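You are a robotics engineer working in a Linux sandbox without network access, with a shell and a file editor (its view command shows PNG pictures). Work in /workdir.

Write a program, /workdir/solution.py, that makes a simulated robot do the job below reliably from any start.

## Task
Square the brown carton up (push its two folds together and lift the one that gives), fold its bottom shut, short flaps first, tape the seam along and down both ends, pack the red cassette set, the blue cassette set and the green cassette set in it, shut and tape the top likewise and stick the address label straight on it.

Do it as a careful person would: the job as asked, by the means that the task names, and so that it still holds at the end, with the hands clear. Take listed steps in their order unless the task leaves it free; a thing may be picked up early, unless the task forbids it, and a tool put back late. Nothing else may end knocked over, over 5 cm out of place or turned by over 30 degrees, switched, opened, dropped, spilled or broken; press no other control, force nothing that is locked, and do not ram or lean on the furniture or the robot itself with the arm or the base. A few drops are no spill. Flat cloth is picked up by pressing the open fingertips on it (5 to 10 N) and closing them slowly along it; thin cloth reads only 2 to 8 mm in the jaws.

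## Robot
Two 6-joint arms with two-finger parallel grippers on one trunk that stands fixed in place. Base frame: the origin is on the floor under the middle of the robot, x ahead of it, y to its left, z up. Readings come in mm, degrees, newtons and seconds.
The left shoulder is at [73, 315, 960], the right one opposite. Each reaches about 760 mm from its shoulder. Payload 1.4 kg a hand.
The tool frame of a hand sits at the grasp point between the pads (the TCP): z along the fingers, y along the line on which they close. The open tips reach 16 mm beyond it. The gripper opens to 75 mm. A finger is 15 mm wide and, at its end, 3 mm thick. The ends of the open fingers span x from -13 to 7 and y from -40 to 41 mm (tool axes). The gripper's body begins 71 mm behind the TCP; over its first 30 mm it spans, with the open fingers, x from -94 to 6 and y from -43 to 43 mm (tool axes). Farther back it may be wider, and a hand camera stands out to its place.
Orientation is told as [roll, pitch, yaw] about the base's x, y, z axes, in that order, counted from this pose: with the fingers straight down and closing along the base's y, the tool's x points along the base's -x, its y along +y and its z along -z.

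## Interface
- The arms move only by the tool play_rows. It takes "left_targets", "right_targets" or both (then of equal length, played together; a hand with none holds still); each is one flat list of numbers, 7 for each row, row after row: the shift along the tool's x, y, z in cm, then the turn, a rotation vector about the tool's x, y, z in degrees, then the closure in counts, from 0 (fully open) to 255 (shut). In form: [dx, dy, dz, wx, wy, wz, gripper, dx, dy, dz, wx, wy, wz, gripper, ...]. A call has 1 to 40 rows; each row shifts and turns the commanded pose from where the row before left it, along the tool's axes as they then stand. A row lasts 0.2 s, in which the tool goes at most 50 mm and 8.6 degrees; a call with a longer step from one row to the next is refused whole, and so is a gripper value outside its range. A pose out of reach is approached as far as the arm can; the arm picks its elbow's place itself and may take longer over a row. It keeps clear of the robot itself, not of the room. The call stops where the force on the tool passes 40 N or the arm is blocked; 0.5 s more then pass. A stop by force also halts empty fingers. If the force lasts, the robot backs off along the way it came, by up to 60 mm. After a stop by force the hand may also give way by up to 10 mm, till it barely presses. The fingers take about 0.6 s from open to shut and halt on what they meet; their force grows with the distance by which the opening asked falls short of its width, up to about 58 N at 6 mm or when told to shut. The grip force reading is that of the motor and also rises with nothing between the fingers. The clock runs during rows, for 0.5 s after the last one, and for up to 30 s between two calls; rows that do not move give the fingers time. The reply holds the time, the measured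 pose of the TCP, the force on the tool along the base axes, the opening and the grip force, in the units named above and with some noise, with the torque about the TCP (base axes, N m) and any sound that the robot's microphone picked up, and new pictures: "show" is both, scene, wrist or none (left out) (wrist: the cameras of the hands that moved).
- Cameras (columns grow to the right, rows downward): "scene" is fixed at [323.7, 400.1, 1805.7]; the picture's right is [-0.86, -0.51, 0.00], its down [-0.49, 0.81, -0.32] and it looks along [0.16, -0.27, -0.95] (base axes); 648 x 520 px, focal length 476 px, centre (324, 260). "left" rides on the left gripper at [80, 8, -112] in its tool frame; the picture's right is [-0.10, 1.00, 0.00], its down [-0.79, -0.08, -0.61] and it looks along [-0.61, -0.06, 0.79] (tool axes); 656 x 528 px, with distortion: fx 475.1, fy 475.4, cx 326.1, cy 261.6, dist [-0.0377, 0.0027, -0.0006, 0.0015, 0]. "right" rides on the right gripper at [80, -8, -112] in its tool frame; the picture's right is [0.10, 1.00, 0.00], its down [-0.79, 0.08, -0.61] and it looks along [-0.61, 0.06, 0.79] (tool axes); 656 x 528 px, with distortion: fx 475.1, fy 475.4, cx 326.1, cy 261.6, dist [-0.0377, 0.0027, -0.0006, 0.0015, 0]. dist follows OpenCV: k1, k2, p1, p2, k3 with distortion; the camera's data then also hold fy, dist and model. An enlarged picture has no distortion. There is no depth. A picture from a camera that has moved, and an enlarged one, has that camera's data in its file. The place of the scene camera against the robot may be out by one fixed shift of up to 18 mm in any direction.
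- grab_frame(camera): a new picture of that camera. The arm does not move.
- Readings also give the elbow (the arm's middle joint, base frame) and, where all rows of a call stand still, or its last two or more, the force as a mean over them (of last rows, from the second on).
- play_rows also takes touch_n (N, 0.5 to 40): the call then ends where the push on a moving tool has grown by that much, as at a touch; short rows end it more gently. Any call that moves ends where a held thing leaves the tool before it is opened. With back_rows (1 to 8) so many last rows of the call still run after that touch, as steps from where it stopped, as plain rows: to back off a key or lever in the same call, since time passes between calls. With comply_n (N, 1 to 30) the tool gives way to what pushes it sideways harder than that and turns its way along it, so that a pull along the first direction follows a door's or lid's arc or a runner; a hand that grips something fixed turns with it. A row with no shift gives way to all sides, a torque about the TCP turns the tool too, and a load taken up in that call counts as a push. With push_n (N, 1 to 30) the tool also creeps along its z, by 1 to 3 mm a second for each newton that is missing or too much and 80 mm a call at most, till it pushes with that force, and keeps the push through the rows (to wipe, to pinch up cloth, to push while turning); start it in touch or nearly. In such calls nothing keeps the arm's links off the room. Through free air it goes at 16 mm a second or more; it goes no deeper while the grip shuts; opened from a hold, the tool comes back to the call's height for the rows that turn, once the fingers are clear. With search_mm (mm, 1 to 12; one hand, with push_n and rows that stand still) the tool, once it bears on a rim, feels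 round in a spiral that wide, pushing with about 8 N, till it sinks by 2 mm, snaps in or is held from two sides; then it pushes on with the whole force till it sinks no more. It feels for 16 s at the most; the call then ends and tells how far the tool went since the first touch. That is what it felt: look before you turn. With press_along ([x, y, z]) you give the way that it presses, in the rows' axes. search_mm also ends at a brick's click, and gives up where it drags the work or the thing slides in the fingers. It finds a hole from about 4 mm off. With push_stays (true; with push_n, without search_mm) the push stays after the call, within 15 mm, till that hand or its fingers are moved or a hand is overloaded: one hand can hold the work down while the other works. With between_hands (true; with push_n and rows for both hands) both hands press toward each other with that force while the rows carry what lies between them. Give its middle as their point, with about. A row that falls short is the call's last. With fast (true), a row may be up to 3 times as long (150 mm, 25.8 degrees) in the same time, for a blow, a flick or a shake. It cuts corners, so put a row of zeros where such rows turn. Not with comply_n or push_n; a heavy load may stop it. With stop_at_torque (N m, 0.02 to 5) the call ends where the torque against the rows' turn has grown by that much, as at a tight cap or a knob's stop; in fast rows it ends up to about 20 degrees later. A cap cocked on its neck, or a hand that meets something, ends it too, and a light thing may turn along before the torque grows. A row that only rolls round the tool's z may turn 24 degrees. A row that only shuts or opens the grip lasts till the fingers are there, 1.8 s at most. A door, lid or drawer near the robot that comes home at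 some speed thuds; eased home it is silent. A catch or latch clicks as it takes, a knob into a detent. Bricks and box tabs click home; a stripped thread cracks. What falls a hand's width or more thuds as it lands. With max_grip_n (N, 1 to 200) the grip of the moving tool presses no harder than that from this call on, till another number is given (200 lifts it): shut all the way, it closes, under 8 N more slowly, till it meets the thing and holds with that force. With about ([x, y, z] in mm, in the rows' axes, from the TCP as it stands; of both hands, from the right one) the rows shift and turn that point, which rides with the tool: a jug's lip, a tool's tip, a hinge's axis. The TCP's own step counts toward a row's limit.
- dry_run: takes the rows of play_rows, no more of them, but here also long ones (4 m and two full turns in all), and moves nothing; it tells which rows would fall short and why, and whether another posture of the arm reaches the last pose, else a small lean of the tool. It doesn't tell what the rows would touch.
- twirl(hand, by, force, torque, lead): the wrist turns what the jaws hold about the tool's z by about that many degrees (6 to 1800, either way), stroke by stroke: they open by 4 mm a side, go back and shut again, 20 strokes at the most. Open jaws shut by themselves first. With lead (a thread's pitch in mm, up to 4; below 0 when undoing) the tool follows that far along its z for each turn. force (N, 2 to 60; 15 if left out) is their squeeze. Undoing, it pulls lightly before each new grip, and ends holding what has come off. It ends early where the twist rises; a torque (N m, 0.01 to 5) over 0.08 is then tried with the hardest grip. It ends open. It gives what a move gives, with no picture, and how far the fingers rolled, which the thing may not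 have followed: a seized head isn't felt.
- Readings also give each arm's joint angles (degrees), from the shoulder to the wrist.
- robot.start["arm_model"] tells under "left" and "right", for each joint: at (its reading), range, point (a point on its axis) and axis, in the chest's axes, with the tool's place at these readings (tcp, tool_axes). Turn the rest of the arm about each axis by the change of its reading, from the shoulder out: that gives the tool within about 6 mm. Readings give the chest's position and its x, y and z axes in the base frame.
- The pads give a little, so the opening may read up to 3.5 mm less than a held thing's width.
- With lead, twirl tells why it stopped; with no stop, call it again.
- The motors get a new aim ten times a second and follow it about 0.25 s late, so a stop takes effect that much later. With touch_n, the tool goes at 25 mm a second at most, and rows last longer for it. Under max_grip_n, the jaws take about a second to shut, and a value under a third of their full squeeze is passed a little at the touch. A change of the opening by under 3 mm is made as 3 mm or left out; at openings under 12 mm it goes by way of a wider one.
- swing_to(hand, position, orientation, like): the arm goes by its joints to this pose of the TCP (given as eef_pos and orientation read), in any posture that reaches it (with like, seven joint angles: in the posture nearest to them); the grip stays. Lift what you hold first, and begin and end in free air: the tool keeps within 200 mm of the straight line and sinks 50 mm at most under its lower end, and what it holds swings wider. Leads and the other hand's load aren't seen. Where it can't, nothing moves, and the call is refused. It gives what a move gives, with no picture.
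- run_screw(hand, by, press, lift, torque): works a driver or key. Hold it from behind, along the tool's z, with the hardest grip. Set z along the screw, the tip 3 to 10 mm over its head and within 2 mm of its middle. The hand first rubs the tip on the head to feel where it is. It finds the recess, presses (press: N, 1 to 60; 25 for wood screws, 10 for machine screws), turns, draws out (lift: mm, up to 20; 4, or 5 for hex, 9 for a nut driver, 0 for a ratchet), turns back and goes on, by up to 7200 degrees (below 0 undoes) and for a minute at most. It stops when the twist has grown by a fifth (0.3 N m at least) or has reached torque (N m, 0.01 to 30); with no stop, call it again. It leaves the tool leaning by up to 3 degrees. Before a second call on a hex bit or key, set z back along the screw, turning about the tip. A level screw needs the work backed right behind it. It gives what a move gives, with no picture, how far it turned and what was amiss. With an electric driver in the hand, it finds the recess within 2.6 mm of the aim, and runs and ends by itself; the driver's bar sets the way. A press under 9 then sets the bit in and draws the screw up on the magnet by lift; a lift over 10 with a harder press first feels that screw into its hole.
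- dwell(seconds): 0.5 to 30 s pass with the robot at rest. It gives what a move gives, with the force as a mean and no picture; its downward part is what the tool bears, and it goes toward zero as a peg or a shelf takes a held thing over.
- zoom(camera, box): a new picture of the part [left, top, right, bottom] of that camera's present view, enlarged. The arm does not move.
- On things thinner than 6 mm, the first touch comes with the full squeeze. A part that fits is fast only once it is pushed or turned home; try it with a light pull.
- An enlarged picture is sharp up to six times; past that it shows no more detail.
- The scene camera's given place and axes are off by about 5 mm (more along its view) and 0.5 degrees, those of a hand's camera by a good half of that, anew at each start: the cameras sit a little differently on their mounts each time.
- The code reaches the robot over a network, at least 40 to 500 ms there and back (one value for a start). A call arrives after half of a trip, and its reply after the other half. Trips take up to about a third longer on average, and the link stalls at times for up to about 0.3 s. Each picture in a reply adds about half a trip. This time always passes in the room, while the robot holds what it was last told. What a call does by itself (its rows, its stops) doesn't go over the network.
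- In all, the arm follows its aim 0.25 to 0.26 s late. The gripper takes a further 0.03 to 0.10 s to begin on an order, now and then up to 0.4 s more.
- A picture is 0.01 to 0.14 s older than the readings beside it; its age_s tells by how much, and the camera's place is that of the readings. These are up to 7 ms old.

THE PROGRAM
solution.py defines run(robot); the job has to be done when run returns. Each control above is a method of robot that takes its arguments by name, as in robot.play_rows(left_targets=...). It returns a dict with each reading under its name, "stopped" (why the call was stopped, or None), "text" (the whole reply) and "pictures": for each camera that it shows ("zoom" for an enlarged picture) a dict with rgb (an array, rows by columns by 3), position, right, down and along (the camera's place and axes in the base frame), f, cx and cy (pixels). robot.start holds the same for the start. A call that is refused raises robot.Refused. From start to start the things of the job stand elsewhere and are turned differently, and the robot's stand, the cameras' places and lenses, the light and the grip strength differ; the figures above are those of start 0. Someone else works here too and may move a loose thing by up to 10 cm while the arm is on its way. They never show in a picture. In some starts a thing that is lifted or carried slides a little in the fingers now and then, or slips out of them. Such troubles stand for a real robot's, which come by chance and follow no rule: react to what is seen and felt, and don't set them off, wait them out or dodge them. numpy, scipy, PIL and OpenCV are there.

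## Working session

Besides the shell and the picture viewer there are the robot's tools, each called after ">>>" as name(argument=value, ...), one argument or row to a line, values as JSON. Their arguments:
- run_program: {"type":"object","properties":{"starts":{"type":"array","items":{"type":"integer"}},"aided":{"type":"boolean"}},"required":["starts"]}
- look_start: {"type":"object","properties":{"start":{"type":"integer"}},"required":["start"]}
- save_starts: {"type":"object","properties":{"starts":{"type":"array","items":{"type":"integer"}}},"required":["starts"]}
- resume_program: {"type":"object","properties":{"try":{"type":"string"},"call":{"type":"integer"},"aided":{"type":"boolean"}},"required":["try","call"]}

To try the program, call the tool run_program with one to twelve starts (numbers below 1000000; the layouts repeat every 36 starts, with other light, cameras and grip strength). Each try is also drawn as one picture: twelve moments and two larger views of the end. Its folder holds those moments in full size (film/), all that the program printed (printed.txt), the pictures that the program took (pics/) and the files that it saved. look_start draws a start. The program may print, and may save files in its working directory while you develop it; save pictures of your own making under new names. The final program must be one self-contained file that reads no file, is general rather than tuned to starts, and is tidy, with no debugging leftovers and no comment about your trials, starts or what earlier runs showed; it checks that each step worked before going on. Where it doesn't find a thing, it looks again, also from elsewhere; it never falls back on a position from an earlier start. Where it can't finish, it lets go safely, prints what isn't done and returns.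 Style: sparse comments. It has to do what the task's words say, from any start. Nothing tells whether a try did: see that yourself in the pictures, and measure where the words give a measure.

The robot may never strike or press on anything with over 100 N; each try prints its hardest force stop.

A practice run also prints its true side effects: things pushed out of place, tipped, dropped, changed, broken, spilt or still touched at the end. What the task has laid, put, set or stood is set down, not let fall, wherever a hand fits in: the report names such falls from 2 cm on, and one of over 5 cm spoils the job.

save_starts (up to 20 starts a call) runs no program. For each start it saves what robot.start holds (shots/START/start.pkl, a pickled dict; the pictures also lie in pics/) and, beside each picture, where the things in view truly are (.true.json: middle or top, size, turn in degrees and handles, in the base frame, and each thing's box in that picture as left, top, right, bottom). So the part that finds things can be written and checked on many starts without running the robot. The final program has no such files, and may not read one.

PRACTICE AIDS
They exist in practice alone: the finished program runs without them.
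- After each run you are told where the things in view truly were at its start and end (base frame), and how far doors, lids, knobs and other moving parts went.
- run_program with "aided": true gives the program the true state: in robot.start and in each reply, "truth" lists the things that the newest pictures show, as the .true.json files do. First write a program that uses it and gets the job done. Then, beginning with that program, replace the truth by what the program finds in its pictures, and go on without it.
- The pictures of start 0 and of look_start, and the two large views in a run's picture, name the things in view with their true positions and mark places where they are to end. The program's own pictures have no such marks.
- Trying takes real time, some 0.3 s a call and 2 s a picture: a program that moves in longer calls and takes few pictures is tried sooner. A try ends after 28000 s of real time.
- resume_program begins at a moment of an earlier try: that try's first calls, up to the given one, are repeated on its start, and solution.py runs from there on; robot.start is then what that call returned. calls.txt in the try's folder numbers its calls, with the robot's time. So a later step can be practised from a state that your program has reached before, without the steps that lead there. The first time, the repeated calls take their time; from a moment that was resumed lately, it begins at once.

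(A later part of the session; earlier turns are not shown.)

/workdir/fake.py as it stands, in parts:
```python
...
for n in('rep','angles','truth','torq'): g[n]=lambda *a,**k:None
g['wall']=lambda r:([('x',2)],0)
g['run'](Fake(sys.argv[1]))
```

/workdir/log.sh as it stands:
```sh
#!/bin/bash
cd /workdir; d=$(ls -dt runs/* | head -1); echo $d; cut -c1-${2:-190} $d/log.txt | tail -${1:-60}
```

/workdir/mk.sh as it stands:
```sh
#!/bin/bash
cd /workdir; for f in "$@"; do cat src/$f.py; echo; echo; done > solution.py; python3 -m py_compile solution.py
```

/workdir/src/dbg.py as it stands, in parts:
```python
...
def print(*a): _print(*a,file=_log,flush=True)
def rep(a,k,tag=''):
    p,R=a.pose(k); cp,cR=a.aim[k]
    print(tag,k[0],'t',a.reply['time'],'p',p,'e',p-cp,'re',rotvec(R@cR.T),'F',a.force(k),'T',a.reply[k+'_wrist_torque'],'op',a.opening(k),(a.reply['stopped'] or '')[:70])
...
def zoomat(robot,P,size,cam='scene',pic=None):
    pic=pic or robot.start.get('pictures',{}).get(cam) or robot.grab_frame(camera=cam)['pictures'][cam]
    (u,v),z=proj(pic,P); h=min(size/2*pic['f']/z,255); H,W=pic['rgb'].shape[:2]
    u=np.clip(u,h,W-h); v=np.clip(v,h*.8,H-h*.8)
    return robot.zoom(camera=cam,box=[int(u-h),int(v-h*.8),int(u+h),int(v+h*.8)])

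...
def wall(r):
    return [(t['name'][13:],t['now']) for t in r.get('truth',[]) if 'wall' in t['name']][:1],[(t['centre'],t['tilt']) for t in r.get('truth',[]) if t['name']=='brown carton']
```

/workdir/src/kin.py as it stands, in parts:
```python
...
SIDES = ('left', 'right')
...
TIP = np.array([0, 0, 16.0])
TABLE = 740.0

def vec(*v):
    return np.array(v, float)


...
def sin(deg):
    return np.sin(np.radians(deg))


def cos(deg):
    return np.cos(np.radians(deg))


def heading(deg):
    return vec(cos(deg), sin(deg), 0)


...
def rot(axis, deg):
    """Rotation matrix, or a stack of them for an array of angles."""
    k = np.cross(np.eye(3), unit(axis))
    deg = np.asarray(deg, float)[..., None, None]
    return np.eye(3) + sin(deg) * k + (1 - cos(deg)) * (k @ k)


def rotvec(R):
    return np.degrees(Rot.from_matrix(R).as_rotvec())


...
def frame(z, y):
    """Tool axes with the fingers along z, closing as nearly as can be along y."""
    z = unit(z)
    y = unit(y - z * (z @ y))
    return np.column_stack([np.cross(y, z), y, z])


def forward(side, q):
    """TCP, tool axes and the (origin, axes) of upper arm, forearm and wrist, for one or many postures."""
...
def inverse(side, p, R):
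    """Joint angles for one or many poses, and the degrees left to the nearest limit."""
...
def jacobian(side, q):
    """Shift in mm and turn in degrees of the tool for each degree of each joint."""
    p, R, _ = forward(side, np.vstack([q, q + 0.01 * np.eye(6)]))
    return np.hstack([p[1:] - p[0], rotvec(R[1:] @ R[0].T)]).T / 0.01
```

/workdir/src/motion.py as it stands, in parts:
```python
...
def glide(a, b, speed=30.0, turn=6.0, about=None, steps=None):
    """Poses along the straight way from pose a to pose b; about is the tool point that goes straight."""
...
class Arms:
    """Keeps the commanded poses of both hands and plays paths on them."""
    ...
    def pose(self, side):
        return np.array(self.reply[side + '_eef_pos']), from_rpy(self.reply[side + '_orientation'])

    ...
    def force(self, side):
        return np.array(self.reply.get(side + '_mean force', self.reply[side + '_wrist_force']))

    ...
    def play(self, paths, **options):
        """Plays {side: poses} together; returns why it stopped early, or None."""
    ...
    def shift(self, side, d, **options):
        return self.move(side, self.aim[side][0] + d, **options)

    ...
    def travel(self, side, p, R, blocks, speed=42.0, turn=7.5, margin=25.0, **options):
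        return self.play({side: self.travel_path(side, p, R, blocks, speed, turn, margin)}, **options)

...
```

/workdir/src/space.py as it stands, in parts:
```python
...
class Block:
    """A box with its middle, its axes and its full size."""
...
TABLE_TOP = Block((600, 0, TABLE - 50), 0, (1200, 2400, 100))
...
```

>>> run_program(
  starts=[13],
  aided=true,
)

```text
start 13: the program ran to its end; ended at 66 s after 40 calls; force stops 0; side effects: post carton is still touched; post carton left is still touched; post carton back is still touched; picture: runs/015_start13/film.png
truly, at the start (base frame, mm): brown carton middle [487.0, 71.0, 742.0], turned -88.0 degrees; cassette set middle [334.0, 405.0, 776.0], turned -81.0 degrees; brown carton inside top [444.0, 70.0, 813.0], turned -88.0 degrees; cassette set middle [346.0, 212.0, 776.0], turned 174.0 degrees; cassette set middle [508.0, 344.0, 776.0], turned -116.0 degrees; address label middle [305.0, -424.0, 815.0], turned -71.0 degrees; brown carton back bottom flap middle [408.0, -72.0, 751.0], turned to 0.0 degrees (shut 90.0, open 0.0); brown carton front bottom flap middle [403.0, 68.0, 742.0], turned to 0.0 degrees (shut 90.0, open 0.0); brown carton left bottom flap middle [406.0, 98.0, 748.0], turned to 0.0 degrees (shut 90.0, open 0.0); brown carton back wall middle [492.0, -68.0, 751.0], turned to 178.0 degrees (shut 90.0, open 0.0); brown carton left wall middle [485.0, 102.0, 748.0], turned to 2.0 degrees (shut 90.0, open 0.0); brown carton back top flap middle [576.0, -65.0, 751.0], turned to 0.0 degrees (shut 90.0, open 0.0); brown carton front top flap middle [570.0, 75.0, 742.0], turned to 0.0 degrees (shut 90.0, open 0.0); brown carton left top flap middle [565.0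, 105.0, 748.0], turned to 0.0 degrees (shut 90.0, open 0.0); label feeder middle [330.0, -416.0, 777.0], turned -71.0 degrees
truly, at the end (base frame, mm): brown carton middle [486.0, 74.0, 763.0], turned -88.0 degrees; cassette set middle [334.0, 405.0, 776.0], turned -81.0 degrees; brown carton inside top [445.0, 57.0, 834.0], turned -88.0 degrees; cassette set middle [346.0, 212.0, 776.0], turned 174.0 degrees; cassette set middle [508.0, 344.0, 776.0], turned -116.0 degrees; brown carton left wall middle [485.0, 101.0, 790.0], turned to 13.9 degrees (shut 90.0, open 0.0); brown carton back wall middle [491.0, -67.0, 771.0], turned to 166.1 degrees (shut 90.0, open 0.0); brown carton right bottom flap middle [412.0, -97.0, 745.0], turned to -0.0 degrees (shut 90.0, open 0.0); brown carton left bottom flap middle [405.0, 98.0, 791.0], turned to 0.0 degrees (shut 90.0, open 0.0); brown carton left top flap middle [565.0, 104.0, 790.0], turned to 0.0 degrees (shut 90.0, open 0.0); brown carton back bottom flap middle [407.0, -70.0, 772.0], turned to 0.0 degrees (shut 90.0, open 0.0); brown carton front bottom flap middle [402.0, 71.0, 764.0], turned to 0.0 degrees (shut 90.0, open 0.0); brown carton back top flap middle [575.0, -64.0, 771.0], turned to 0.0 degrees (shut 90.0, open 0.0); brown carton front top flap middle [570.0, 77.0, 763.0], turned to 0.2 degrees (shut 90.0, open 0.0); label feeder middle [330.0, -416.0, 777.0], turned -71.0 degrees; leaflet middle [754.0, -14.0, 873.0], turned -98.0 degrees
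truly, parts that move: brown carton back bottom flap turns from 90 (shut) to 0 (open) degrees: 0 at the start, 0 to 0 on the way, 0 at the end; brown carton front bottom flap turns from 90 (shut) to 0 (open) degrees: 0 at the start, 0 to 0 on the way, 0 at the end; brown carton left bottom flap turns from 90 (shut) to 0 (open) degrees: 0 at the start, 0 to 0 on the way, 0 at the end; brown carton back wall turns from 90 (shut) to 0 (open) degrees: 178 at the start, 166.1 to 178 on the way, 166.1 at the end; brown carton left wall turns from 90 (shut) to 0 (open) degrees: 2 at the start, 2 to 13.9 on the way, 13.9 at the end; brown carton back top flap turns from 90 (shut) to 0 (open) degrees: 0 at the start, 0 to 0 on the way, 0 at the end; brown carton front top flap turns from 90 (shut) to 0 (open) degrees: 0 at the start, 0 to 0.2 on the way, 0.2 at the end; brown carton left top flap turns from 90 (shut) to 0 (open) degrees: 0 at the start, 0 to 0 on the way, 0 at the end
```

```bash
cd /workdir; ./log.sh 30 170
```

```text
runs/015_start13
 l t 6.9 p [479.7 184.2 758.5] e [0. 0. 0.] re [0. 0. 0.] F [0.  0.2 3. ] T [0.06, 0.02, 0.01] op 0.0 stopped in row 7 (left hand): the force on the tool changed by as mu
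 r t 13.1 p [ 491.1 -182.7  761.1] e [0. 0. 0.] re [0. 0. 0.] F [-0.2 -0.4  2.3] T [-0.02, 0.04, -0.01] op 0.0 stopped in row 6 (right hand): the force on the tool change
13 ([('left wall', 2.0)], [([487.0, 70.0, 742.0], 0)]) [ 0.3 15.8  7.1] [ -0.3 -16.2   3.7] [[0.7, -17.3, 1.4], [-0.1, 17.7, 1.3]] 
14 ([('left wall', 2.0)], [([486.0, 70.0, 742.0], 0)]) [-2.  18.6  3.9] [  0.4 -17.7   0.8] [[1.0, -17.8, 1.3], [-5.8, 18.1, 2.0]] 
15 ([('left wall', 2.1)], [([485.0, 70.0, 743.0], 1)]) [ 0.5 17.3  6.5] [  0.3 -16.5  -0.9] [[1.0, -17.7, 1.5], [-6.7, 17.8, 6.0]] 
16 ([('left wall', 2.1)], [([486.0, 71.0, 745.0], 2)]) [ 1.4 17.8  3.7] [  1.5 -18.9  -0.5] [[1.0, -17.5, 1.7], [-4.9, 19.4, 13.9]] 
17 ([('left wall', 2.1)], [([487.0, 72.0, 747.0], 3)]) [ 0.1 17.   4.2] [ -0.1 -16.9  -0.5] [[0.1, -16.3, 1.7], [1.1, 20.4, 19.9]] 
18 ([('left wall', 2.1)], [([487.0, 72.0, 749.0], 4)]) [ 0.8 20.9  5.7] [  0.4 -19.6   0.2] [[-0.2, -17.0, 1.4], [1.6, 21.6, 27.9]] 
19 ([('left wall', 2.1)], [([487.0, 72.0, 752.0], 6)]) [-1.6 19.8  2.4] [  2.1 -18.4   0.7] [[0.1, -16.6, 1.5], [1.7, 22.6, 38.2]] 
20 ([('left wall', 2.1)], [([487.0, 73.0, 755.0], 8)]) [-1.1 18.6  2.3] [  1.1 -17.1   0.9] [[0.1, -16.5, 1.4], [2.7, 23.6, 48.6]] 
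21 ([('left wall', 2.1)], [([486.0, 72.0, 751.0], 5)]) [-2.2 18.4  3.7] [  0.6 -18.6   1.9] [[0.3, -16.0, 1.4], [-2.6, 22.5, 33.0]] 
22 ([('left wall', 2.1)], [([485.0, 73.0, 746.0], 2)]) [-1.7 17.9  3. ] [ -0.2 -18.9   1.2] [[0.5, -15.7, 1.7], [-5.6, 21.6, 16.3]] 
23 ([('left wall', 2.0)], [([485.0, 73.0, 742.0], 0)]) [ 1.1 17.9  3.7] [ -1.1 -19.7   5.2] [[0.1, -15.6, 1.7], [-4.6, 21.2, 1.3]] 
24 ([('left wall', 2.0)], [([485.0, 73.0, 742.0], 0)]) [-1.6 19.1  3.1] [ -1.9 -20.9   6. ] [[-0.6, -15.4, 1.6], [-3.1, 21.6, 1.3]] 
25 ([('left wall', 2.0)], [([485.0, 74.0, 742.0], 0)]) [-0.9 19.7  0.7] [  0.2 -19.9   2.4] [[-3.4, -14.7, 2.4], [3.6, 22.2, 2.3]] 
26 ([('left wall', 2.0)], [([486.0, 75.0, 747.0], 1)]) [-1.  19.3 -1.5] [  1.3 -19.6  -0.6] [[-1.9, -13.9, 9.7], [4.4, 23.3, 2.8]] 
27 ([('left wall', 2.0)], [([485.0, 75.0, 749.0], 2)]) [ 1.4 18.9 -1.2] [  2.4 -19.4   0.4] [[-0.2, -14.2, 13.7], [-0.8, 22.8, 1.7]] 
28 ([('left wall', 5.1)], [([487.0, 75.0, 750.0], 4)]) [ 0.1 18.9 -0.3] [  0.3 -19.9  -0.7] [[1.9, -14.5, 19.3], [-1.3, 23.2, 1.9]] 
29 ([('left wall', 8.5)], [([489.0, 75.0, 755.0], 7)]) [ 0.  18.2  0.1] [ -0.2 -18.7  -0.2] [[5.1, -15.0, 30.3], [-1.4, 22.8, 1.7]] 
30 ([('left wall', 11.4)], [([489.0, 74.0, 759.0], 10)]) [ 0.8 18.1  0.9] [  0.8 -17.6  -0.9] [[4.1, -16.2, 38.9], [-1.6, 22.4, 1.6]] 
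31 ([('left wall', 13.9)], [([486.0, 74.0, 763.0], 12)]) [-0.3 17.1  1.1] [ -0.7 -17.4  -1.6] [[0.3, -16.9, 46.4], [-1.2, 22.8, 2.1]] 
```

```bash
cd /workdir
cat >> src/kin.py <<'E'


def braced(side, p, R, force, at=TIP):
    """The pose to ask for so that the soft joints hold the tool at (p, R) while its point at pushes with force."""
    q = inverse(side, p, R)[0]
    torque = jacobian(side, q).T @ np.concatenate([np.degrees(force), np.cross(R @ at, force)]) / 1000
    return forward(side, q + np.degrees(torque / STIFFNESS))[:2]
E
sed -i 's/^TABLE = 740.0/TABLE = 740.0\nSTIFFNESS = np.array([360, 400, 400, 14, 13.5, 14])/' src/kin.py
cat > src/x1.py <<'E'
OB=[Block((334,405,776),-81,(112,37,72)),Block((346,212,776),174,(112,37,72)),Block((508,344,776),-116,(112,37,72)),Block((325,-416,777),-71,(120,140,76)),Block((570,-400,769),-79,(307,125,58)),Block((850,50,873),-94,(420,193,265))]
def run(robot):
    a=Arms(robot)
    c=vec(487,71,740); u=heading(-88); v=np.cross(Z,u)
    R0=rot(u,-15)@frame(-Z,-u)
    if R0[0,2]<0: R0=rot(u,30)@R0
    def lean(d): return rot(v,d)@R0   # top toward +u
    print(lean(20)[:,2]@u, R0)
    sg=-np.sign(lean(20)[:,2]@u)
    RL=lean(-13*sg); RR=lean(13*sg)
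    a.closure={s:255 for s in SIDES}; tip={}
    for s,t,R in(('left',c-u*116,RL),('right',c+u*256,RR)):
        p=t-R@TIP
        a.travel(s,p+Z*50,R,OB+[TABLE_TOP]); a.shift(s,-Z*35,speed=15)
        a.shift(s,-Z*30,touch_n=4,speed=3); rep(a,s); tip[s]=a.aim[s][0]+R@TIP+Z*1.5
    def go(spec,steps=4,rest=2,look=True,tag=''):
        paths={}
        for s,(t,R,F) in spec.items():
            g=braced(s,t-R@TIP,R,F); paths[s]=glide(a.aim[s],g,steps=steps,about=TIP)+[g]*rest
        a.play(paths,**({'show':'scene'} if look else {}))
        print(tag,wall(a.reply),*[(a.force(s),(a.pose(s)[0]+a.pose(s)[1]@TIP-t).round(1).tolist(),int(rotvec(a.pose(s)[1]@R.T)@v)) for s,(t,R,F) in spec.items()],a.reply['stopped'] or '')
    tl=tip['left']+u*10; tr=tip['right']-u*10
    go({'left':(tl,RL,u*0),'right':(tr,RR,u*0)},look=False)
    for F in(5,10,15): go({'left':(tl,RL,u*F),'right':(tr,RR,-u*F)},look=False,tag=F)
    D=tl+u*206
    for th in (3,6,10,15,20,30,40,50,60,70,80,90,80,70,60,50,40,30):
        up=th>=locals().get('last',0); last=th
        r=-u*cos(th)+Z*sin(th); F=np.interp(th,[0,15,40,90],[15,15,8,5]) if up else 0
        psi=min(th*0.7,55)
        go({'left':(D+r*206,lean((psi-13)*sg),-r*F),'right':(tr,lean(sg*np.interp(th,[0,40,90],[13,13,42])),-u*F*cos(th))},tag=th)
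        if th in(90,): zoomat(robot,c+u*170+Z*80,500)
        if a.reply['stopped']: break
    zoomat(robot,c+u*120+Z*80,500)
E
./mk.sh kin space motion dbg x1; sed -i 's/print(/_P(/' /dev/null; python3 fake.py 13; tail -5 log.txt | cut -c1-200
```

```text
!!REACH call 19 left (np.float64(-10.220162117758534), 3, array([462.,  67., 897.]), array([ 37.,  71.,  14.,  98., 118.,  38.]))
!!REACH call 20 left (np.float64(-16.936328429620488), 3, array([433.,  64., 898.]), array([ 41.,  72.,  14., 105., 123.,  43.]))
!!REACH call 21 left (np.float64(-23.229683696121015), 3, array([408.,  62., 897.]), array([ 44.,  74.,  14., 111., 127.,  49.]))
!!REACH call 22 left (np.float64(-25.141971354964483), 3, array([393.,  53., 896.]), array([ 47.,  74.,  14., 113., 127.,  52.]))
!!REACH call 23 left (np.float64(-26.42579565730489), 3, array([406.,  74., 908.]), array([ 44.,  74.,  14., 114., 129.,  48.]))
!!REACH call 24 left (np.float64(-23.749476086021545), 0, array([412.,  75., 909.]), array([ 43.,  72.,  16., 112., 129.,  47.]))
!!REACH call 25 left (np.float64(-17.173414021544545), 0, array([437.,  81., 909.]), array([ 40.,  70.,  17., 105., 125.,  41.]))
!!REACH call 26 left (np.float64(-7.108804434341792), 0, array([464.,  88., 905.]), array([ 36.,  66.,  23.,  95., 121.,  35.]))
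70 ([('x', 2)], 0) (array([ 0.5, -0.5, -0.2]), [-54.2, 46.8, -23.4], 0) (array([-0.3,  0.5,  0.4]), [0.0, 0.0, -0.0], 0) 
60 ([('x', 2)], 0) (array([ 0.5, -0.5, -0.2]), [-25.2, 18.8, -11.1], 0) (array([-0.3,  0.5,  0.4]), [0.0, -0.0, 0.0], 0) 
50 ([('x', 2)], 0) (array([ 0.5, -0.5, -0.2]), [-0.0, -0.0, -0.0], 0) (array([-0.3,  0.5,  0.4]), [0.0, -0.0, 0.0], 0) 
40 ([('x', 2)], 0) (array([ 0.5, -0.5, -0.2]), [0.0, -0.0, 0.0], 0) (array([-0.3,  0.5,  0.4]), [0.0, 0.0, -0.0], 0) 
30 ([('x', 2)], 0) (array([ 0.5, -0.5, -0.2]), [0.0, -0.0, 0.0], 0) (array([-0.3,  0.5,  0.4]), [0.0, 0.0, -0.0], 0) 
sed: couldn't edit /dev/null: not a regular file
```

```bash
cd /workdir; python3 - <<'E'
s=open('src/x1.py').read()
s=s.replace("def lean(d): return rot(v,d)@R0   # top toward +u","ts=np.sign(np.cross(u,R0[:,2])@v)\n    def lean(d,more=0): return rot(v,d)@rot(u,ts*more)@R0")
s=s.replace("psi=min(th*0.7,55)","psi=min(th*0.7,48)").replace("lean((psi-13)*sg),-r*F","lean((psi-13)*sg,np.interp(th,[15,70],[0,35])),-r*F")
s=s.replace("steps=4,rest=2","steps=5,rest=2")
open('src/x1.py','w').write(s)
E
./mk.sh kin space motion dbg x1; python3 fake.py 13
```

```text
!!REACH call 22 left (np.float64(0.0003215784544750022), 4, array([474., -39., 930.]), array([ 52.,  71.,  14.,  80., 144.,  30.]))
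```

```bash
cd /workdir; sed -i 's/\[15,70\],\[0,35\]/[15,70],[0,42]/' src/x1.py; ./mk.sh kin space motion dbg x1; python3 fake.py 13
```

```text
(no output)
```

>>> run_program(
  starts=[13],
  aided=true,
)

```text
start 13: the program ran to its end; ended at 55 s after 30 calls; force stops 0; side effects: none; picture: runs/016_start13/film.png
truly, at the start (base frame, mm): brown carton middle [487.0, 71.0, 742.0], turned -88.0 degrees; cassette set middle [334.0, 405.0, 776.0], turned -81.0 degrees; brown carton inside top [444.0, 70.0, 813.0], turned -88.0 degrees; cassette set middle [346.0, 212.0, 776.0], turned 174.0 degrees; cassette set middle [508.0, 344.0, 776.0], turned -116.0 degrees; address label middle [305.0, -424.0, 815.0], turned -71.0 degrees; brown carton back bottom flap middle [408.0, -72.0, 751.0], turned to 0.0 degrees (shut 90.0, open 0.0); brown carton front bottom flap middle [403.0, 68.0, 742.0], turned to 0.0 degrees (shut 90.0, open 0.0); brown carton left bottom flap middle [406.0, 98.0, 748.0], turned to 0.0 degrees (shut 90.0, open 0.0); brown carton back wall middle [492.0, -68.0, 751.0], turned to 178.0 degrees (shut 90.0, open 0.0); brown carton left wall middle [485.0, 102.0, 748.0], turned to 2.0 degrees (shut 90.0, open 0.0); brown carton back top flap middle [576.0, -65.0, 751.0], turned to 0.0 degrees (shut 90.0, open 0.0); brown carton front top flap middle [570.0, 75.0, 742.0], turned to 0.0 degrees (shut 90.0, open 0.0); brown carton left top flap middle [565.0, 105.0, 748.0], turned to 0.0 degrees (shut 90.0, open 0.0); label feeder middle [330.0, -416.0, 777.0], turned -71.0 degrees
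truly, at the end (base frame, mm): brown carton middle [488.0, 101.0, 742.0], turned -89.0 degrees; cassette set middle [334.0, 405.0, 776.0], turned -81.0 degrees; brown carton inside top [446.0, 100.0, 814.0], turned -89.0 degrees; cassette set middle [428.0, 234.0, 776.0], turned 179.0 degrees; cassette set middle [508.0, 344.0, 776.0], turned -116.0 degrees; brown carton right wall middle [491.0, -69.0, 744.0], turned to 2.0 degrees (shut 90.0, open 0.0); brown carton left wall middle [488.0, 131.0, 748.0], turned to 2.0 degrees (shut 90.0, open 0.0); brown carton right bottom flap middle [411.0, -70.0, 744.0], turned to -0.0 degrees (shut 90.0, open 0.0); brown carton right top flap middle [571.0, -68.0, 744.0], turned to -0.0 degrees (shut 90.0, open 0.0); brown carton back wall middle [490.0, -39.0, 751.0], turned to 178.0 degrees (shut 90.0, open 0.0); brown carton left bottom flap middle [408.0, 130.0, 748.0], turned to 0.0 degrees (shut 90.0, open 0.0); brown carton left top flap middle [568.0, 132.0, 748.0], turned to 0.0 degrees (shut 90.0, open 0.0); brown carton front bottom flap middle [404.0, 100.0, 742.0], turned to -0.0 degrees (shut 90.0, open 0.0); brown carton back bottom flap middle [407.0, -40.0, 751.0], turned to 0.0 degrees (shut 90.0, open 0.0); brown carton back top flap middle [574.0, -38.0, 751.0], turned to 0.0 degrees (shut 90.0, open 0.0); brown carton front top flap middle [572.0, 102.0, 742.0], turned to -0.0 degrees (shut 90.0, open 0.0)
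truly, parts that move: brown carton back bottom flap turns from 90 (shut) to 0 (open) degrees: 0 at the start, 0 to 0 on the way, 0 at the end; brown carton front bottom flap turns from 90 (shut) to 0 (open) degrees: 0 at the start, 0 to 0 on the way, -0 at the end; brown carton left bottom flap turns from 90 (shut) to 0 (open) degrees: 0 at the start, 0 to 0 on the way, 0 at the end; brown carton back wall turns from 90 (shut) to 0 (open) degrees: 178 at the start, 178 to 178 on the way, 178 at the end; brown carton left wall turns from 90 (shut) to 0 (open) degrees: 2 at the start, 2 to 2 on the way, 2 at the end; brown carton back top flap turns from 90 (shut) to 0 (open) degrees: 0 at the start, 0 to 0 on the way, 0 at the end; brown carton front top flap turns from 90 (shut) to 0 (open) degrees: 0 at the start, 0 to 0 on the way, -0 at the end; brown carton left top flap turns from 90 (shut) to 0 (open) degrees: 0 at the start, 0 to 0 on the way, 0 at the end
```

```bash
cd /workdir; ./log.sh 30 230 | sed 's/array//g'
```

```text
runs/016_start13
-0.33036608954935215 [[-1.  -0.   0.3]
 [-0.   1.   0. ]
 [-0.3 -0.  -1. ]]
 l t 4.6 p [484.  179.5 777.6] e [0. 0. 0.] re [0. 0. 0.] F [ 0.8  0.  -0.1] T [-0.01, 0.01, 0.0] op 0.0 stopped in row 2 (left hand): the force on the tool changed by as much
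 r t 10.1 p [ 492.6 -188.8  759.7] e [0. 0. 0.] re [0. 0. 0.] F [-0.3 -0.3  2.1] T [0.0, 0.02, 0.02] op 0.0 stopped in row 6 (right hand): the force on the tool changed by as muc
 ([('left wall', 2.0)], [([487.0, 71.0, 742.0], 0)]) (([-1. ,  0.1,  0.2]), [0.6, -0.3, 1.1], 0) (([ 0.4, -2.5,  4.1]), [-0.3, -4.3, -1.1], 0) 
5 ([('left wall', 2.0)], [([487.0, 75.0, 742.0], 0)]) (([-1.5,  0.3,  0.5]), [2.7, -12.7, 4.8], -3) (([ 1. , -0.2, -0.1]), [-1.6, 13.0, 3.1], 3) 
10 ([('left wall', 2.0)], [([488.0, 90.0, 742.0], 0)]) (([-0.6,  0.3,  0.2]), [4.0, -27.5, 9.1], -7) (([ 0.9, -0.4, -0.1]), [-3.0, 27.7, 7.3], 7) 
15 ([('left wall', 2.0)], [([488.0, 101.0, 742.0], 0)]) (([-0.1,  0.6,  0.5]), [4.1, -42.3, 15.0], -11) (([ 0.2,  0.3, -0. ]), [-3.3, 42.8, 13.6], 11) 
3 ([('left wall', 2.0)], [([488.0, 101.0, 742.0], 0)]) (([-0.5,  0.1, -0.4]), [4.2, -44.9, 12.0], -11) (([-0.3,  0.5,  0. ]), [-3.2, 42.9, 13.7], 11) 
6 ([('left wall', 2.0)], [([488.0, 101.0, 742.0], 0)]) (([-0.5,  0.2, -1. ]), [3.8, -45.5, 11.0], -11) (([-1.1, -0.3,  0.8]), [-2.8, 43.3, 13.3], 11) 
10 ([('left wall', 2.0)], [([488.0, 101.0, 742.0], 0)]) (([-0.4,  0.1, -0.3]), [5.3, -45.1, 9.1], -11) (([-1.1, -0.2,  0.3]), [-1.8, 44.3, 14.0], 11) 
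15 ([('left wall', 2.0)], [([488.0, 101.0, 742.0], 0)]) (([ 0.1, -0.2, -0.7]), [4.8, -46.4, 6.0], -11) (([0.4, 0.4, 0.1]), [-1.6, 42.8, 13.7], 11) 
20 ([('left wall', 2.0)], [([488.0, 101.0, 743.0], 1)]) (([ 1.2, -0.2, -0.5]), [3.5, -42.6, 2.8], -10) (([ 0.9,  0.1, -0.4]), [-4.0, 38.9, 10.2], 10) 
30 ([('back wall', 178.0)], [([488.0, 101.0, 742.0], 0)]) (([ 0. ,  0.2, -0.8]), [0.6, -34.1, -4.9], -8) (([-0.3,  0.2,  0. ]), [-2.8, 28.7, 6.6], 7) 
40 ([('back wall', 178.0)], [([488.0, 101.0, 742.0], 0)]) (([ 0.9, -0.7,  0.1]), [-2.9, -22.8, -7.9], -5) (([-0.4,  0.1,  0.2]), [-0.6, 20.3, 4.3], 5) 
50 ([('back wall', 178.0)], [([488.0, 101.0, 742.0], 0)]) (([-0.9,  0.9, -0.3]), [-3.6, -19.9, -10.2], -5) (([0.5, 0.4, 0.1]), [-2.1, 13.9, 4.0], 3) 
60 ([('back wall', 178.0)], [([488.0, 101.0, 742.0], 0)]) (([-0.7,  1.1, -0.2]), [-4.8, -14.5, -12.6], -4) (([-1. ,  0.3,  0.4]), [-0.9, 9.1, 3.9], 2) 
70 ([('back wall', 178.0)], [([488.0, 101.0, 742.0], 0)]) (([-1.3,  1.4,  0.2]), [-4.3, -10.5, -14.7], -2) (([0.2, 0.4, 0.4]), [-1.4, 4.6, 3.0], 1) 
80 ([('back wall', 178.0)], [([488.0, 101.0, 742.0], 0)]) (([-0.9,  2.1, -0.6]), [-4.3, -6.5, -12.7], -1) (([-1.6,  0.2,  0.9]), [-1.4, 2.2, 2.0], 0) 
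90 ([('back wall', 178.0)], [([488.0, 101.0, 742.0], 0)]) (([-1.3,  3.3, -0.6]), [-3.4, -4.1, -11.3], 0) (([-0.4, -0.1,  0.8]), [-1.0, -0.0, 1.0], 0) 
80 ([('back wall', 178.0)], [([488.0, 101.0, 742.0], 0)]) (([ 1.2, -2.2, -0. ]), [-1.0, -0.2, -3.3], 0) (([ 0.6, -1.2,  1.1]), [-1.1, 2.6, 0.5], 1) 
70 ([('back wall', 178.0)], [([488.0, 101.0, 742.0], 0)]) (([ 1.2, -1.8,  0.1]), [-0.4, 0.3, -1.9], 0) (([0.4, 0.1, 0.8]), [-0.4, 3.3, 0.7], 1) 
60 ([('back wall', 178.0)], [([488.0, 101.0, 742.0], 0)]) (([ 1.4, -2. ,  0.4]), [0.3, 1.1, -0.5], 0) (([-0.7,  0.4,  0.4]), [0.2, 2.8, -0.0], 1) 
50 ([('back wall', 178.0)], [([488.0, 101.0, 742.0], 0)]) (([ 1.4, -1.5,  0. ]), [-0.2, 1.1, -1.5], 0) (([ 1.1, -0.4,  2.1]), [0.2, 1.4, -0.5], 0) 
40 ([('back wall', 178.0)], [([488.0, 101.0, 742.0], 0)]) (([ 1.5, -1. , -0.1]), [-0.5, 0.9, -0.7], 0) (([-0.3, -0.3,  0.8]), [0.1, 1.5, -0.8], 1) 
30 ([('left wall', 2.0)], [([488.0, 101.0, 742.0], 0)]) (([-1.1,  0.5,  0.1]), [-0.1, 0.7, 0.5], 0) (([-0.4, -0.3,  0.1]), [0.1, 1.3, -0.8], 0) 
```

```bash
cd /workdir; cat >> src/motion.py <<'E'

    def lag(self, side, at=TIP):
        (p, R), (aim, axes) = self.pose(side), self.aim[side]
        return aim + axes @ at - p - R @ at

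    def feel(self, side, way, far, step=5.0, at=TIP):
        """Creeps along way until the tool's point at stays behind; returns where that point is, or None."""
        free = self.lag(side, at) @ way
        for _ in range(int(np.ceil(far / step))):
            self.shift(side, way * step, speed=step / 2)
            if self.reply['stopped'] or self.lag(side, at) @ way - free > 2.5:
                p, R = self.pose(side)
                return p + R @ at
        return None
E
python3 - <<'E'
s=open('/workdir/src/x1.py').read()
s=s.replace("a.shift(s,-Z*35,speed=15)\n        a.shift(s,-Z*30,touch_n=4,speed=3); rep(a,s); tip[s]=a.aim[s][0]+R@TIP+Z*1.5","a.shift(s,-Z*40,speed=15); rep(a,s)\n        tip[s]=a.feel(s,-Z,25); rep(a,s)\n        tip[s]=t if tip[s] is None else tip[s]+Z*1.5")
s=s.replace("[(a.force(s)","[(a.force(s)")
open('/workdir/src/x1.py','w').write(s)
E
./mk.sh kin space motion dbg x1; python3 fake.py 13
```

```text
(no output)
```

>>> run_program(
  starts=[13],
  aided=true,
)

```text
start 13: the program ran to its end; ended at 59 s after 34 calls; force stops 0; side effects: none; picture: runs/017_start13/film.png
truly, at the start (base frame, mm): brown carton middle [487.0, 71.0, 742.0], turned -88.0 degrees; cassette set middle [334.0, 405.0, 776.0], turned -81.0 degrees; brown carton inside top [444.0, 70.0, 813.0], turned -88.0 degrees; cassette set middle [346.0, 212.0, 776.0], turned 174.0 degrees; cassette set middle [508.0, 344.0, 776.0], turned -116.0 degrees; address label middle [305.0, -424.0, 815.0], turned -71.0 degrees; brown carton back bottom flap middle [408.0, -72.0, 751.0], turned to 0.0 degrees (shut 90.0, open 0.0); brown carton front bottom flap middle [403.0, 68.0, 742.0], turned to 0.0 degrees (shut 90.0, open 0.0);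 brown carton left bottom flap middle [406.0, 98.0, 748.0], turned to 0.0 degrees (shut 90.0, open 0.0); brown carton back wall middle [492.0, -68.0, 751.0], turned to 178.0 degrees (shut 90.0, open 0.0); brown carton left wall middle [485.0, 102.0, 748.0], turned to 2.0 degrees (shut 90.0, open 0.0); brown carton back top flap middle [576.0, -65.0, 751.0], turned to 0.0 degrees (shut 90.0, open 0.0); brown carton front top flap middle [570.0, 75.0, 742.0], turned to 0.0 degrees (shut 90.0, open 0.0); brown carton left top flap middle [565.0, 105.0, 748.0], turned to 0.0 degrees (shut 90.0, open 0.0); label feeder middle [330.0, -416.0, 777.0], turned -71.0 degrees
truly, at the end (base frame, mm): brown carton middle [486.0, 81.0, 742.0], turned -88.0 degrees; cassette set middle [334.0, 405.0, 776.0], turned -81.0 degrees; brown carton inside top [444.0, 80.0, 814.0], turned -88.0 degrees; cassette set middle [346.0, 212.0, 776.0], turned 174.0 degrees; cassette set middle [508.0, 344.0, 776.0], turned -116.0 degrees; brown carton right wall middle [492.0, -89.0, 744.0], turned to 2.0 degrees (shut 90.0, open 0.0); brown carton left wall middle [485.0, 111.0, 748.0], turned to 2.0 degrees (shut 90.0, open 0.0); brown carton right bottom flap middle [412.0, -91.0, 744.0], turned to 0.2 degrees (shut 90.0, open 0.0); brown carton back wall middle [491.0, -59.0, 751.0], turned to 178.0 degrees (shut 90.0, open 0.0); brown carton left bottom flap middle [405.0, 109.0, 748.0], turned to 0.4 degrees (shut 90.0, open 0.0); brown carton back bottom flap middle [407.0, -61.0, 750.0], turned to 0.2 degrees (shut 90.0, open 0.0); brown carton left top flap middle [565.0, 114.0, 748.0], turned to 0.2 degrees (shut 90.0, open 0.0); brown carton back top flap middle [575.0, -56.0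, 750.0], turned to 0.2 degrees (shut 90.0, open 0.0); brown carton front bottom flap middle [402.0, 78.0, 742.0], turned to -0.0 degrees (shut 90.0, open 0.0); brown carton front top flap middle [570.0, 84.0, 742.0], turned to 0.2 degrees (shut 90.0, open 0.0); label feeder middle [330.0, -416.0, 777.0], turned -71.0 degrees
truly, parts that move: brown carton back bottom flap turns from 90 (shut) to 0 (open) degrees: 0 at the start, 0 to 0.2 on the way, 0.2 at the end; brown carton front bottom flap turns from 90 (shut) to 0 (open) degrees: 0 at the start, 0 to 0 on the way, -0 at the end; brown carton left bottom flap turns from 90 (shut) to 0 (open) degrees: 0 at the start, 0 to 0.4 on the way, 0.4 at the end; brown carton back wall turns from 90 (shut) to 0 (open) degrees: 178 at the start, 178 to 178 on the way, 178 at the end; brown carton left wall turns from 90 (shut) to 0 (open) degrees: 2 at the start, 2 to 2 on the way, 2 at the end; brown carton back top flap turns from 90 (shut) to 0 (open) degrees: 0 at the start, 0 to 0.2 on the way, 0.2 at the end; brown carton front top flap turns from 90 (shut) to 0 (open) degrees: 0 at the start, 0 to 0.2 on the way, 0.2 at the end; brown carton left top flap turns from 90 (shut) to 0 (open) degrees: 0 at the start, 0 to 0.2 on the way, 0.2 at the end
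```

```bash
cd /workdir; ./log.sh 26 230 | sed 's/array//g; s/[][()]//g; s/  */ /g'
```

```text
runs/017_start13
 l t 3.6 p 479.1 191.3 767.4 e 0.4 1. 2.3 re 0.4 0.2 0.4 F -0.5 0.9 1.1 T 0.03, 0.04, 0.03 op 0.0 
 l t 6.6 p 478.5 190.1 756.5 e -0.2 -0.2 6.4 re -0.5 0.5 0.2 F -1.1 2.9 16.5 T 0.03, 0.14, -0.06 op 0.0 
 r t 10.2 p 491.6 -188.5 767.3 e -0.3 -0. 2.2 re -0.5 -0.2 -0.3 F -0.9 -0.3 0.7 T 0.0, 0.01, -0.04 op 0.0 
 r t 13.2 p 491.2 -188. 757.6 e -0.7 0.5 7.5 re 0.1 0.3 -0.1 F -3.5 -1.8 12.1 T -0.05, 0.09, 0.0 op 0.0 
 'left wall', 2.0, 487.0, 71.0, 742.0, 0 -0.6, 1.4, 1.6, 0.3, 3.5, 1.0, 0 -0.3, -3.6, 6.4, 0.6, -7.5, 0.3, -1 
5 'left wall', 2.0, 487.0, 72.0, 742.0, 0 -1.2, 2. , 0.7, 2.0, -8.4, 2.8, -2 -1. , -1.8, -0.4, 0.1, 9.4, 3.6, 2 
10 'left wall', 2.0, 488.0, 72.0, 742.0, 0 0.7, 5.9, 1. , 1.9, -10.1, 1.7, -2 -1.5, -5.9, 0. , 0.5, 11.1, 3.7, 2 
15 'left wall', 2.0, 488.0, 72.0, 742.0, 0 -0.3, 10.6, -0.7, 2.2, -12.4, 3.1, -2 1.3, -10.6, -0.5, -0.5, 12.9, 2.2, 3 
3 'left wall', 2.0, 488.0, 72.0, 748.0, 2 -0.1, 11. , -1.3, 2.4, -12.5, 1.3, -3 1. , -10.5, -0.7, -0.8, 12.8, 2.2, 2 
6 'left wall', 2.0, 487.0, 71.0, 755.0, 3 0. , 11. , -0.5, 1.3, -12.2, 0.7, -3 0.7, -10.3, -1.4, -0.8, 12.7, 2.4, 2 
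10 'left wall', 2.0, 488.0, 71.0, 765.0, 6 -0.2, 11.5, -0.4, 2.4, -11.3, -0.2, -2 2.3, -10.5, 0.6, -1.1, 13.1, 2.3, 2 
15 'left wall', 2.0, 487.0, 70.0, 775.0, 8 0.6, 10.9, 0.1, 0.9, -9.5, -2.7, -2 -0.4, -10.5, -0.7, -0.8, 12.2, 2.2, 2 
20 'left wall', 2.0, 486.0, 67.0, 787.0, 11 1.8, 8.9, 0.6, -0.2, -7.7, -2.4, -2 1.7, -9.5, 2.3, -1.3, 10.2, 2.0, 2 
30 'left wall', 2.0, 484.0, 62.0, 807.0, 16 1.2, 8.3, 1.8, -3.5, 0.1, -4.0, 0 0.8, -6.5, 0.6, -1.2, 8.4, 1.8, 2 
40 'back wall', 178.0, 485.0, 79.0, 742.0, 0 0.8, -0.7, -0.3, -2.1, -20.1, -6.8, -4 0.6, -0.5, 0.3, -0.4, 15.8, 3.4, 3 
50 'back wall', 178.0, 486.0, 81.0, 742.0, 0 -1.3, 1.4, -0.1, -3.3, -20.0, -9.5, -5 0.9, 0.1, 0.3, -1.1, 13.0, 4.0, 3 
60 'back wall', 178.0, 486.0, 81.0, 742.0, 0 -1.5, 1.5, 0. , -4.5, -15.7, -12.0, -4 -1.2, 0.3, 0.6, -1.0, 8.3, 4.9, 2 
70 'back wall', 178.0, 486.0, 81.0, 742.0, 0 -0.6, 1.5, 0.1, -4.6, -9.4, -14.4, -2 -0.3, 0.3, 0.5, -0.4, 4.8, 4.0, 0 
80 'back wall', 178.0, 486.0, 81.0, 742.0, 0 -1. , 2.1, 0.1, -4.5, -6.3, -13.2, -1 -0.6, 0.3, 0.7, -0.1, 2.0, 2.2, 0 
90 'back wall', 178.0, 486.0, 81.0, 742.0, 0 -0.9, 2.7, -0.3, -4.6, -3.7, -11.7, -1 -0.1, -0.1, 1.9, -0.3, 0.6, 2.1, 0 
80 'back wall', 178.0, 486.0, 81.0, 742.0, 0 0.7, -1.7, -0. , -1.2, 0.1, -3.1, 0 0.3, -0.5, 2.4, 0.4, 3.0, 2.4, 1 
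70 'back wall', 178.0, 486.0, 81.0, 742.0, 0 0.9, -2. , -0.1, -0.8, 0.6, -1.8, 0 1.7, 0.3, 2.1, 1.0, 3.3, 2.5, 1 
60 'back wall', 178.0, 486.0, 81.0, 742.0, 0 1.3, -1.3, -0.3, 1.2, 0.2, -0.7, 0 0.2, 0.4, 1.9, 1.4, 4.1, 2.0, 1 
50 'back wall', 178.0, 486.0, 81.0, 742.0, 0 1.1, -1.2, -0.2, 0.1, 0.7, -1.3, 0 1.7, 0.6, 2.3, 1.6, 4.4, 1.6, 1 
40 'back wall', 178.0, 486.0, 81.0, 742.0, 0 0.9, -0.4, 0.2, -0.1, 1.0, -0.2, 0 -0.8, 0. , 1.4, 2.0, 2.1, 1.0, 0 
30 'left wall', 2.0, 486.0, 81.0, 742.0, 0 -1. , 0.5, 0.4, 0.4, 1.1, 1.3, 0 -0.1, -0.2, 1.7, 2.0, 2.0, 1.0, 0 
```

```bash
cd /workdir; python3 - <<'E'
s=open('/workdir/src/x1.py').read()
i=s.index("    tl=tip['left']")
s=s[:i]+'''    tl=tip['left']+u*16; tr=tip['right']-u*16
    go({'left':(tl,RL,u*0),'right':(tr,RR,u*0)},look=False)
    go({'left':(tl,RL,u*7),'right':(tr,RR,-u*7)})
    D=tl+u*206
    def at(th,F,psi=0,tilt=0,Fr=None,rl=0,**k):
        r=-u*cos(th)+Z*sin(th)
        go({'left':(D+r*206,lean((psi-23)*sg,tilt),-r*F),'right':(tr,lean(sg*(3+rl)),-u*F*cos(th))},tag=(th,F),**k)
        w=wall(a.reply)[0][0][1]; return min(w,180-w)
    at(6,7,look=False); at(12,7)
    for F in (10,13,16,19,22,25):
        if at(12,F)>5: break
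    else: return
    for th in (20,30,45,60,75,90,75,60,45,30,15):
        up=th>=locals().get('last',0); last=th
        at(th,np.interp(th,[12,40,90],[F,8,5]) if up else 0,np.interp(th,[12,30,75],[0,20,58]),np.interp(th,[15,70],[0,42]),rl=np.interp(th,[30,90],[0,39]),steps=7)
        if th in(90,): zoomat(robot,c+u*170+Z*80,500)
        if a.reply['stopped']: break
    zoomat(robot,c+u*120+Z*80,500)
'''
s=s.replace("RL=lean(-13*sg); RR=lean(13*sg)","RL=lean(-23*sg); RR=lean(3*sg)")
open('/workdir/src/x1.py','w').write(s)
E
sed -i "s/g\['wall'\]=lambda r:(\[('x',2)\],0)/g['wall']=lambda r:([('x',20)],0)/" fake.py
./mk.sh kin space motion dbg x1; python3 fake.py 13
```

```text
(no output)
```

>>> run_program(
  starts=[13],
  aided=true,
)

```text
start 13: the program ran to its end; ended at 34 s after 20 calls; force stops 0; side effects: post carton is still touched; post carton left is still touched; post carton back is still touched; picture: runs/018_start13/film.png
truly, at the start (base frame, mm): brown carton middle [487.0, 71.0, 742.0], turned -88.0 degrees; cassette set middle [334.0, 405.0, 776.0], turned -81.0 degrees; brown carton inside top [444.0, 70.0, 813.0], turned -88.0 degrees; cassette set middle [346.0, 212.0, 776.0], turned 174.0 degrees; cassette set middle [508.0, 344.0, 776.0], turned -116.0 degrees; address label middle [305.0, -424.0, 815.0], turned -71.0 degrees; brown carton back bottom flap middle [408.0, -72.0, 751.0], turned to 0.0 degrees (shut 90.0, open 0.0); brown carton front bottom flap middle [403.0, 68.0, 742.0], turned to 0.0 degrees (shut 90.0, open 0.0); brown carton left bottom flap middle [406.0, 98.0, 748.0], turned to 0.0 degrees (shut 90.0, open 0.0); brown carton back wall middle [492.0, -68.0, 751.0], turned to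 178.0 degrees (shut 90.0, open 0.0); brown carton left wall middle [485.0, 102.0, 748.0], turned to 2.0 degrees (shut 90.0, open 0.0); brown carton back top flap middle [576.0, -65.0, 751.0], turned to 0.0 degrees (shut 90.0, open 0.0); brown carton front top flap middle [570.0, 75.0, 742.0], turned to 0.0 degrees (shut 90.0, open 0.0); brown carton left top flap middle [565.0, 105.0, 748.0], turned to 0.0 degrees (shut 90.0, open 0.0); label feeder middle [330.0, -416.0, 777.0], turned -71.0 degrees
truly, at the end (base frame, mm): brown carton middle [489.0, 71.0, 770.0], turned -88.0 degrees; cassette set middle [334.0, 405.0, 776.0], turned -81.0 degrees; brown carton inside top [446.0, 60.0, 841.0], turned -88.0 degrees; cassette set middle [346.0, 212.0, 776.0], turned 174.0 degrees; cassette set middle [508.0, 344.0, 776.0], turned -116.0 degrees; brown carton right wall middle [495.0, -99.0, 752.0], turned to 2.0 degrees (shut 90.0, open 0.0); brown carton left wall middle [488.0, 100.0, 780.0], turned to 2.0 degrees (shut 90.0, open 0.0); brown carton back wall middle [494.0, -69.0, 762.0], turned to 178.0 degrees (shut 90.0, open 0.0); brown carton right bottom flap middle [415.0, -101.0, 751.0], turned to -0.0 degrees (shut 90.0, open 0.0); brown carton left bottom flap middle [408.0, 97.0, 780.0], turned to 0.0 degrees (shut 90.0, open 0.0); brown carton left top flap middle [567.0, 102.0, 781.0], turned to 0.0 degrees (shut 90.0, open 0.0); brown carton back bottom flap middle [410.0, -72.0, 761.0], turned to 0.0 degrees (shut 90.0, open 0.0); brown carton front bottom flap middle [405.0, 68.0, 770.0], turned to -0.0 degrees (shut 90.0, open 0.0); brown carton back top flap middle [578.0, -66.0, 762.0], turned to 0.0 degrees (shut 90.0, open 0.0); brown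 carton front top flap middle [572.0, 74.0, 771.0], turned to 0.0 degrees (shut 90.0, open 0.0); label feeder middle [330.0, -416.0, 777.0], turned -71.0 degrees
truly, parts that move: brown carton back bottom flap turns from 90 (shut) to 0 (open) degrees: 0 at the start, 0 to 0 on the way, 0 at the end; brown carton front bottom flap turns from 90 (shut) to 0 (open) degrees: 0 at the start, 0 to 0 on the way, -0 at the end; brown carton left bottom flap turns from 90 (shut) to 0 (open) degrees: 0 at the start, 0 to 0 on the way, 0 at the end; brown carton back wall turns from 90 (shut) to 0 (open) degrees: 178 at the start, 178 to 178 on the way, 178 at the end; brown carton left wall turns from 90 (shut) to 0 (open) degrees: 2 at the start, 2 to 2 on the way, 2 at the end; brown carton back top flap turns from 90 (shut) to 0 (open) degrees: 0 at the start, 0 to 0 on the way, 0 at the end; brown carton front top flap turns from 90 (shut) to 0 (open) degrees: 0 at the start, 0 to 0 on the way, 0 at the end; brown carton left top flap turns from 90 (shut) to 0 (open) degrees: 0 at the start, 0 to 0 on the way, 0 at the end
```

```bash
cd /workdir; sed -i "s#cut -c1-\${2:-190} \$d/log.txt | tail -\${1:-60}#tail -\${1:-60} \$d/log.txt | sed 's/array//g; s/np.float64//g; s/[][(),]/ /g; s/  */ /g' | cut -c1-\${2:-190}#" log.sh; ./log.sh 22
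```

```text
runs/018_start13
-0.33036608954935215 -1. -0. 0.3 
 -0. 1. 0. 
 -0.3 -0. -1. 
 l t 3.6 p 479.4 194.3 766. e 0.8 1.5 1.8 re 0.3 0.2 0.3 F -0.9 1. 1.1 T 0.04 0.03 0.04 op 0.0 
 l t 6.6 p 478.4 192.6 755.5 e -0.2 -0.2 6.3 re -0.8 0.5 0. F -1. 3.4 11.9 T 0.01 0.11 -0.05 op 0.0 
 r t 10.2 p 491.7 -185.6 767.7 e -0.1 0.2 2.3 re -0.1 -0. -0.2 F 0.9 1.2 0.8 T -0.01 0.02 -0.02 op 0.0 
 r t 13.2 p 490.4 -186.5 757. e -1.4 -0.7 6.6 re -0.2 0.5 -0.2 F -3.8 -0.6 11.8 T -0.03 0.06 -0.04 op 0.0 
 'left wall' 2.0 487.0 71.0 742.0 0 -1.7 1.8 3.6 -0.7 5.3 0.0 1 -0.6 0.2 0.3 -0.1 -2.3 1.5 0 
 'left wall' 2.0 487.0 72.0 742.0 0 -1.7 6. 2.4 0.4 -3.4 3.0 -1 0.6 -4.5 2.4 0.7 6.1 2.3 1 
 6 7 'left wall' 2.0 486.0 72.0 753.0 3 0.1 5.4 -1.1 -0.6 -2.2 -1.3 -1 0.4 -4.6 -0.3 1.1 6.1 2.3 1 
 12 7 'left wall' 2.0 486.0 71.0 768.0 7 0.2 5.1 -0.6 -1.1 -1.5 -1.5 0 0.3 -5. -0.7 0.2 5.1 1.3 1 
 12 10 'left wall' 2.0 487.0 70.0 770.0 7 0.1 6.9 0.3 -0.8 -2.4 0.2 0 -1.6 -7.7 -0.6 0.9 6.1 1.6 1 
 12 13 'left wall' 2.0 486.0 71.0 769.0 7 -0.5 9.5 0.4 -2.2 -2.9 0.1 0 2.1 -9.5 1.9 1.3 7.6 1.8 1 
 12 16 'left wall' 2.0 487.0 71.0 770.0 7 -0.4 11.8 0.8 -0.9 -3.8 0.8 0 -0.6 -12.1 -1.3 1.5 8.9 2.1 2 
 12 19 'left wall' 2.0 486.0 71.0 769.0 7 -0.3 15.1 1.2 -1.8 -4.9 0.5 -1 -0.4 -15. 0.2 1.5 9.7 1.9 2 
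 12 22 'left wall' 2.0 487.0 71.0 770.0 7 -1.2 16.9 1.1 -0.4 -5.7 1.4 -1 -1.3 -17.4 -1.4 2.3 10.9 1.9 2 
 12 25 'left wall' 2.0 489.0 71.0 770.0 7 -1.9 18.4 1.4 1.1 -6.4 1.9 -1 2.8 -18.5 2. 2.5 11.9 2.5 2 
```

```bash
cd /workdir; python3 - <<'E'
s=open('/workdir/src/x1.py').read()
s=s.replace("RL=lean(-23*sg); RR=lean(3*sg)","RL=lean(-5*sg); RR=lean(20*sg)")
s=s.replace("lean((psi-23)*sg,tilt)","lean((psi-13)*sg,tilt)").replace("lean(sg*(3+rl))","lean(sg*(20+rl))").replace("[0,39]","[0,22]").replace("[0,20,58]","[0,20,48]")
i=s.index("    at(6,7"); j=s.index("    for th in (20,30")
s=s[:i]+'''    at(0,7,10,look=False)
    for F,psi in [(F,p) for F,ps in((16,(10,6,2,-2,-6,-10)),(24,(-10,-6,-2,2,6,10))) for p in ps]:
        print('psi',psi)
        if at(7,F,psi)>4: break
    else: return
'''+s[j:]
s=s.replace("for th in (20,30","for th in (14,20,30")
open('/workdir/src/x1.py','w').write(s)
E
./mk.sh kin space motion dbg x1; python3 fake.py 13
```

```text
(no output)
```

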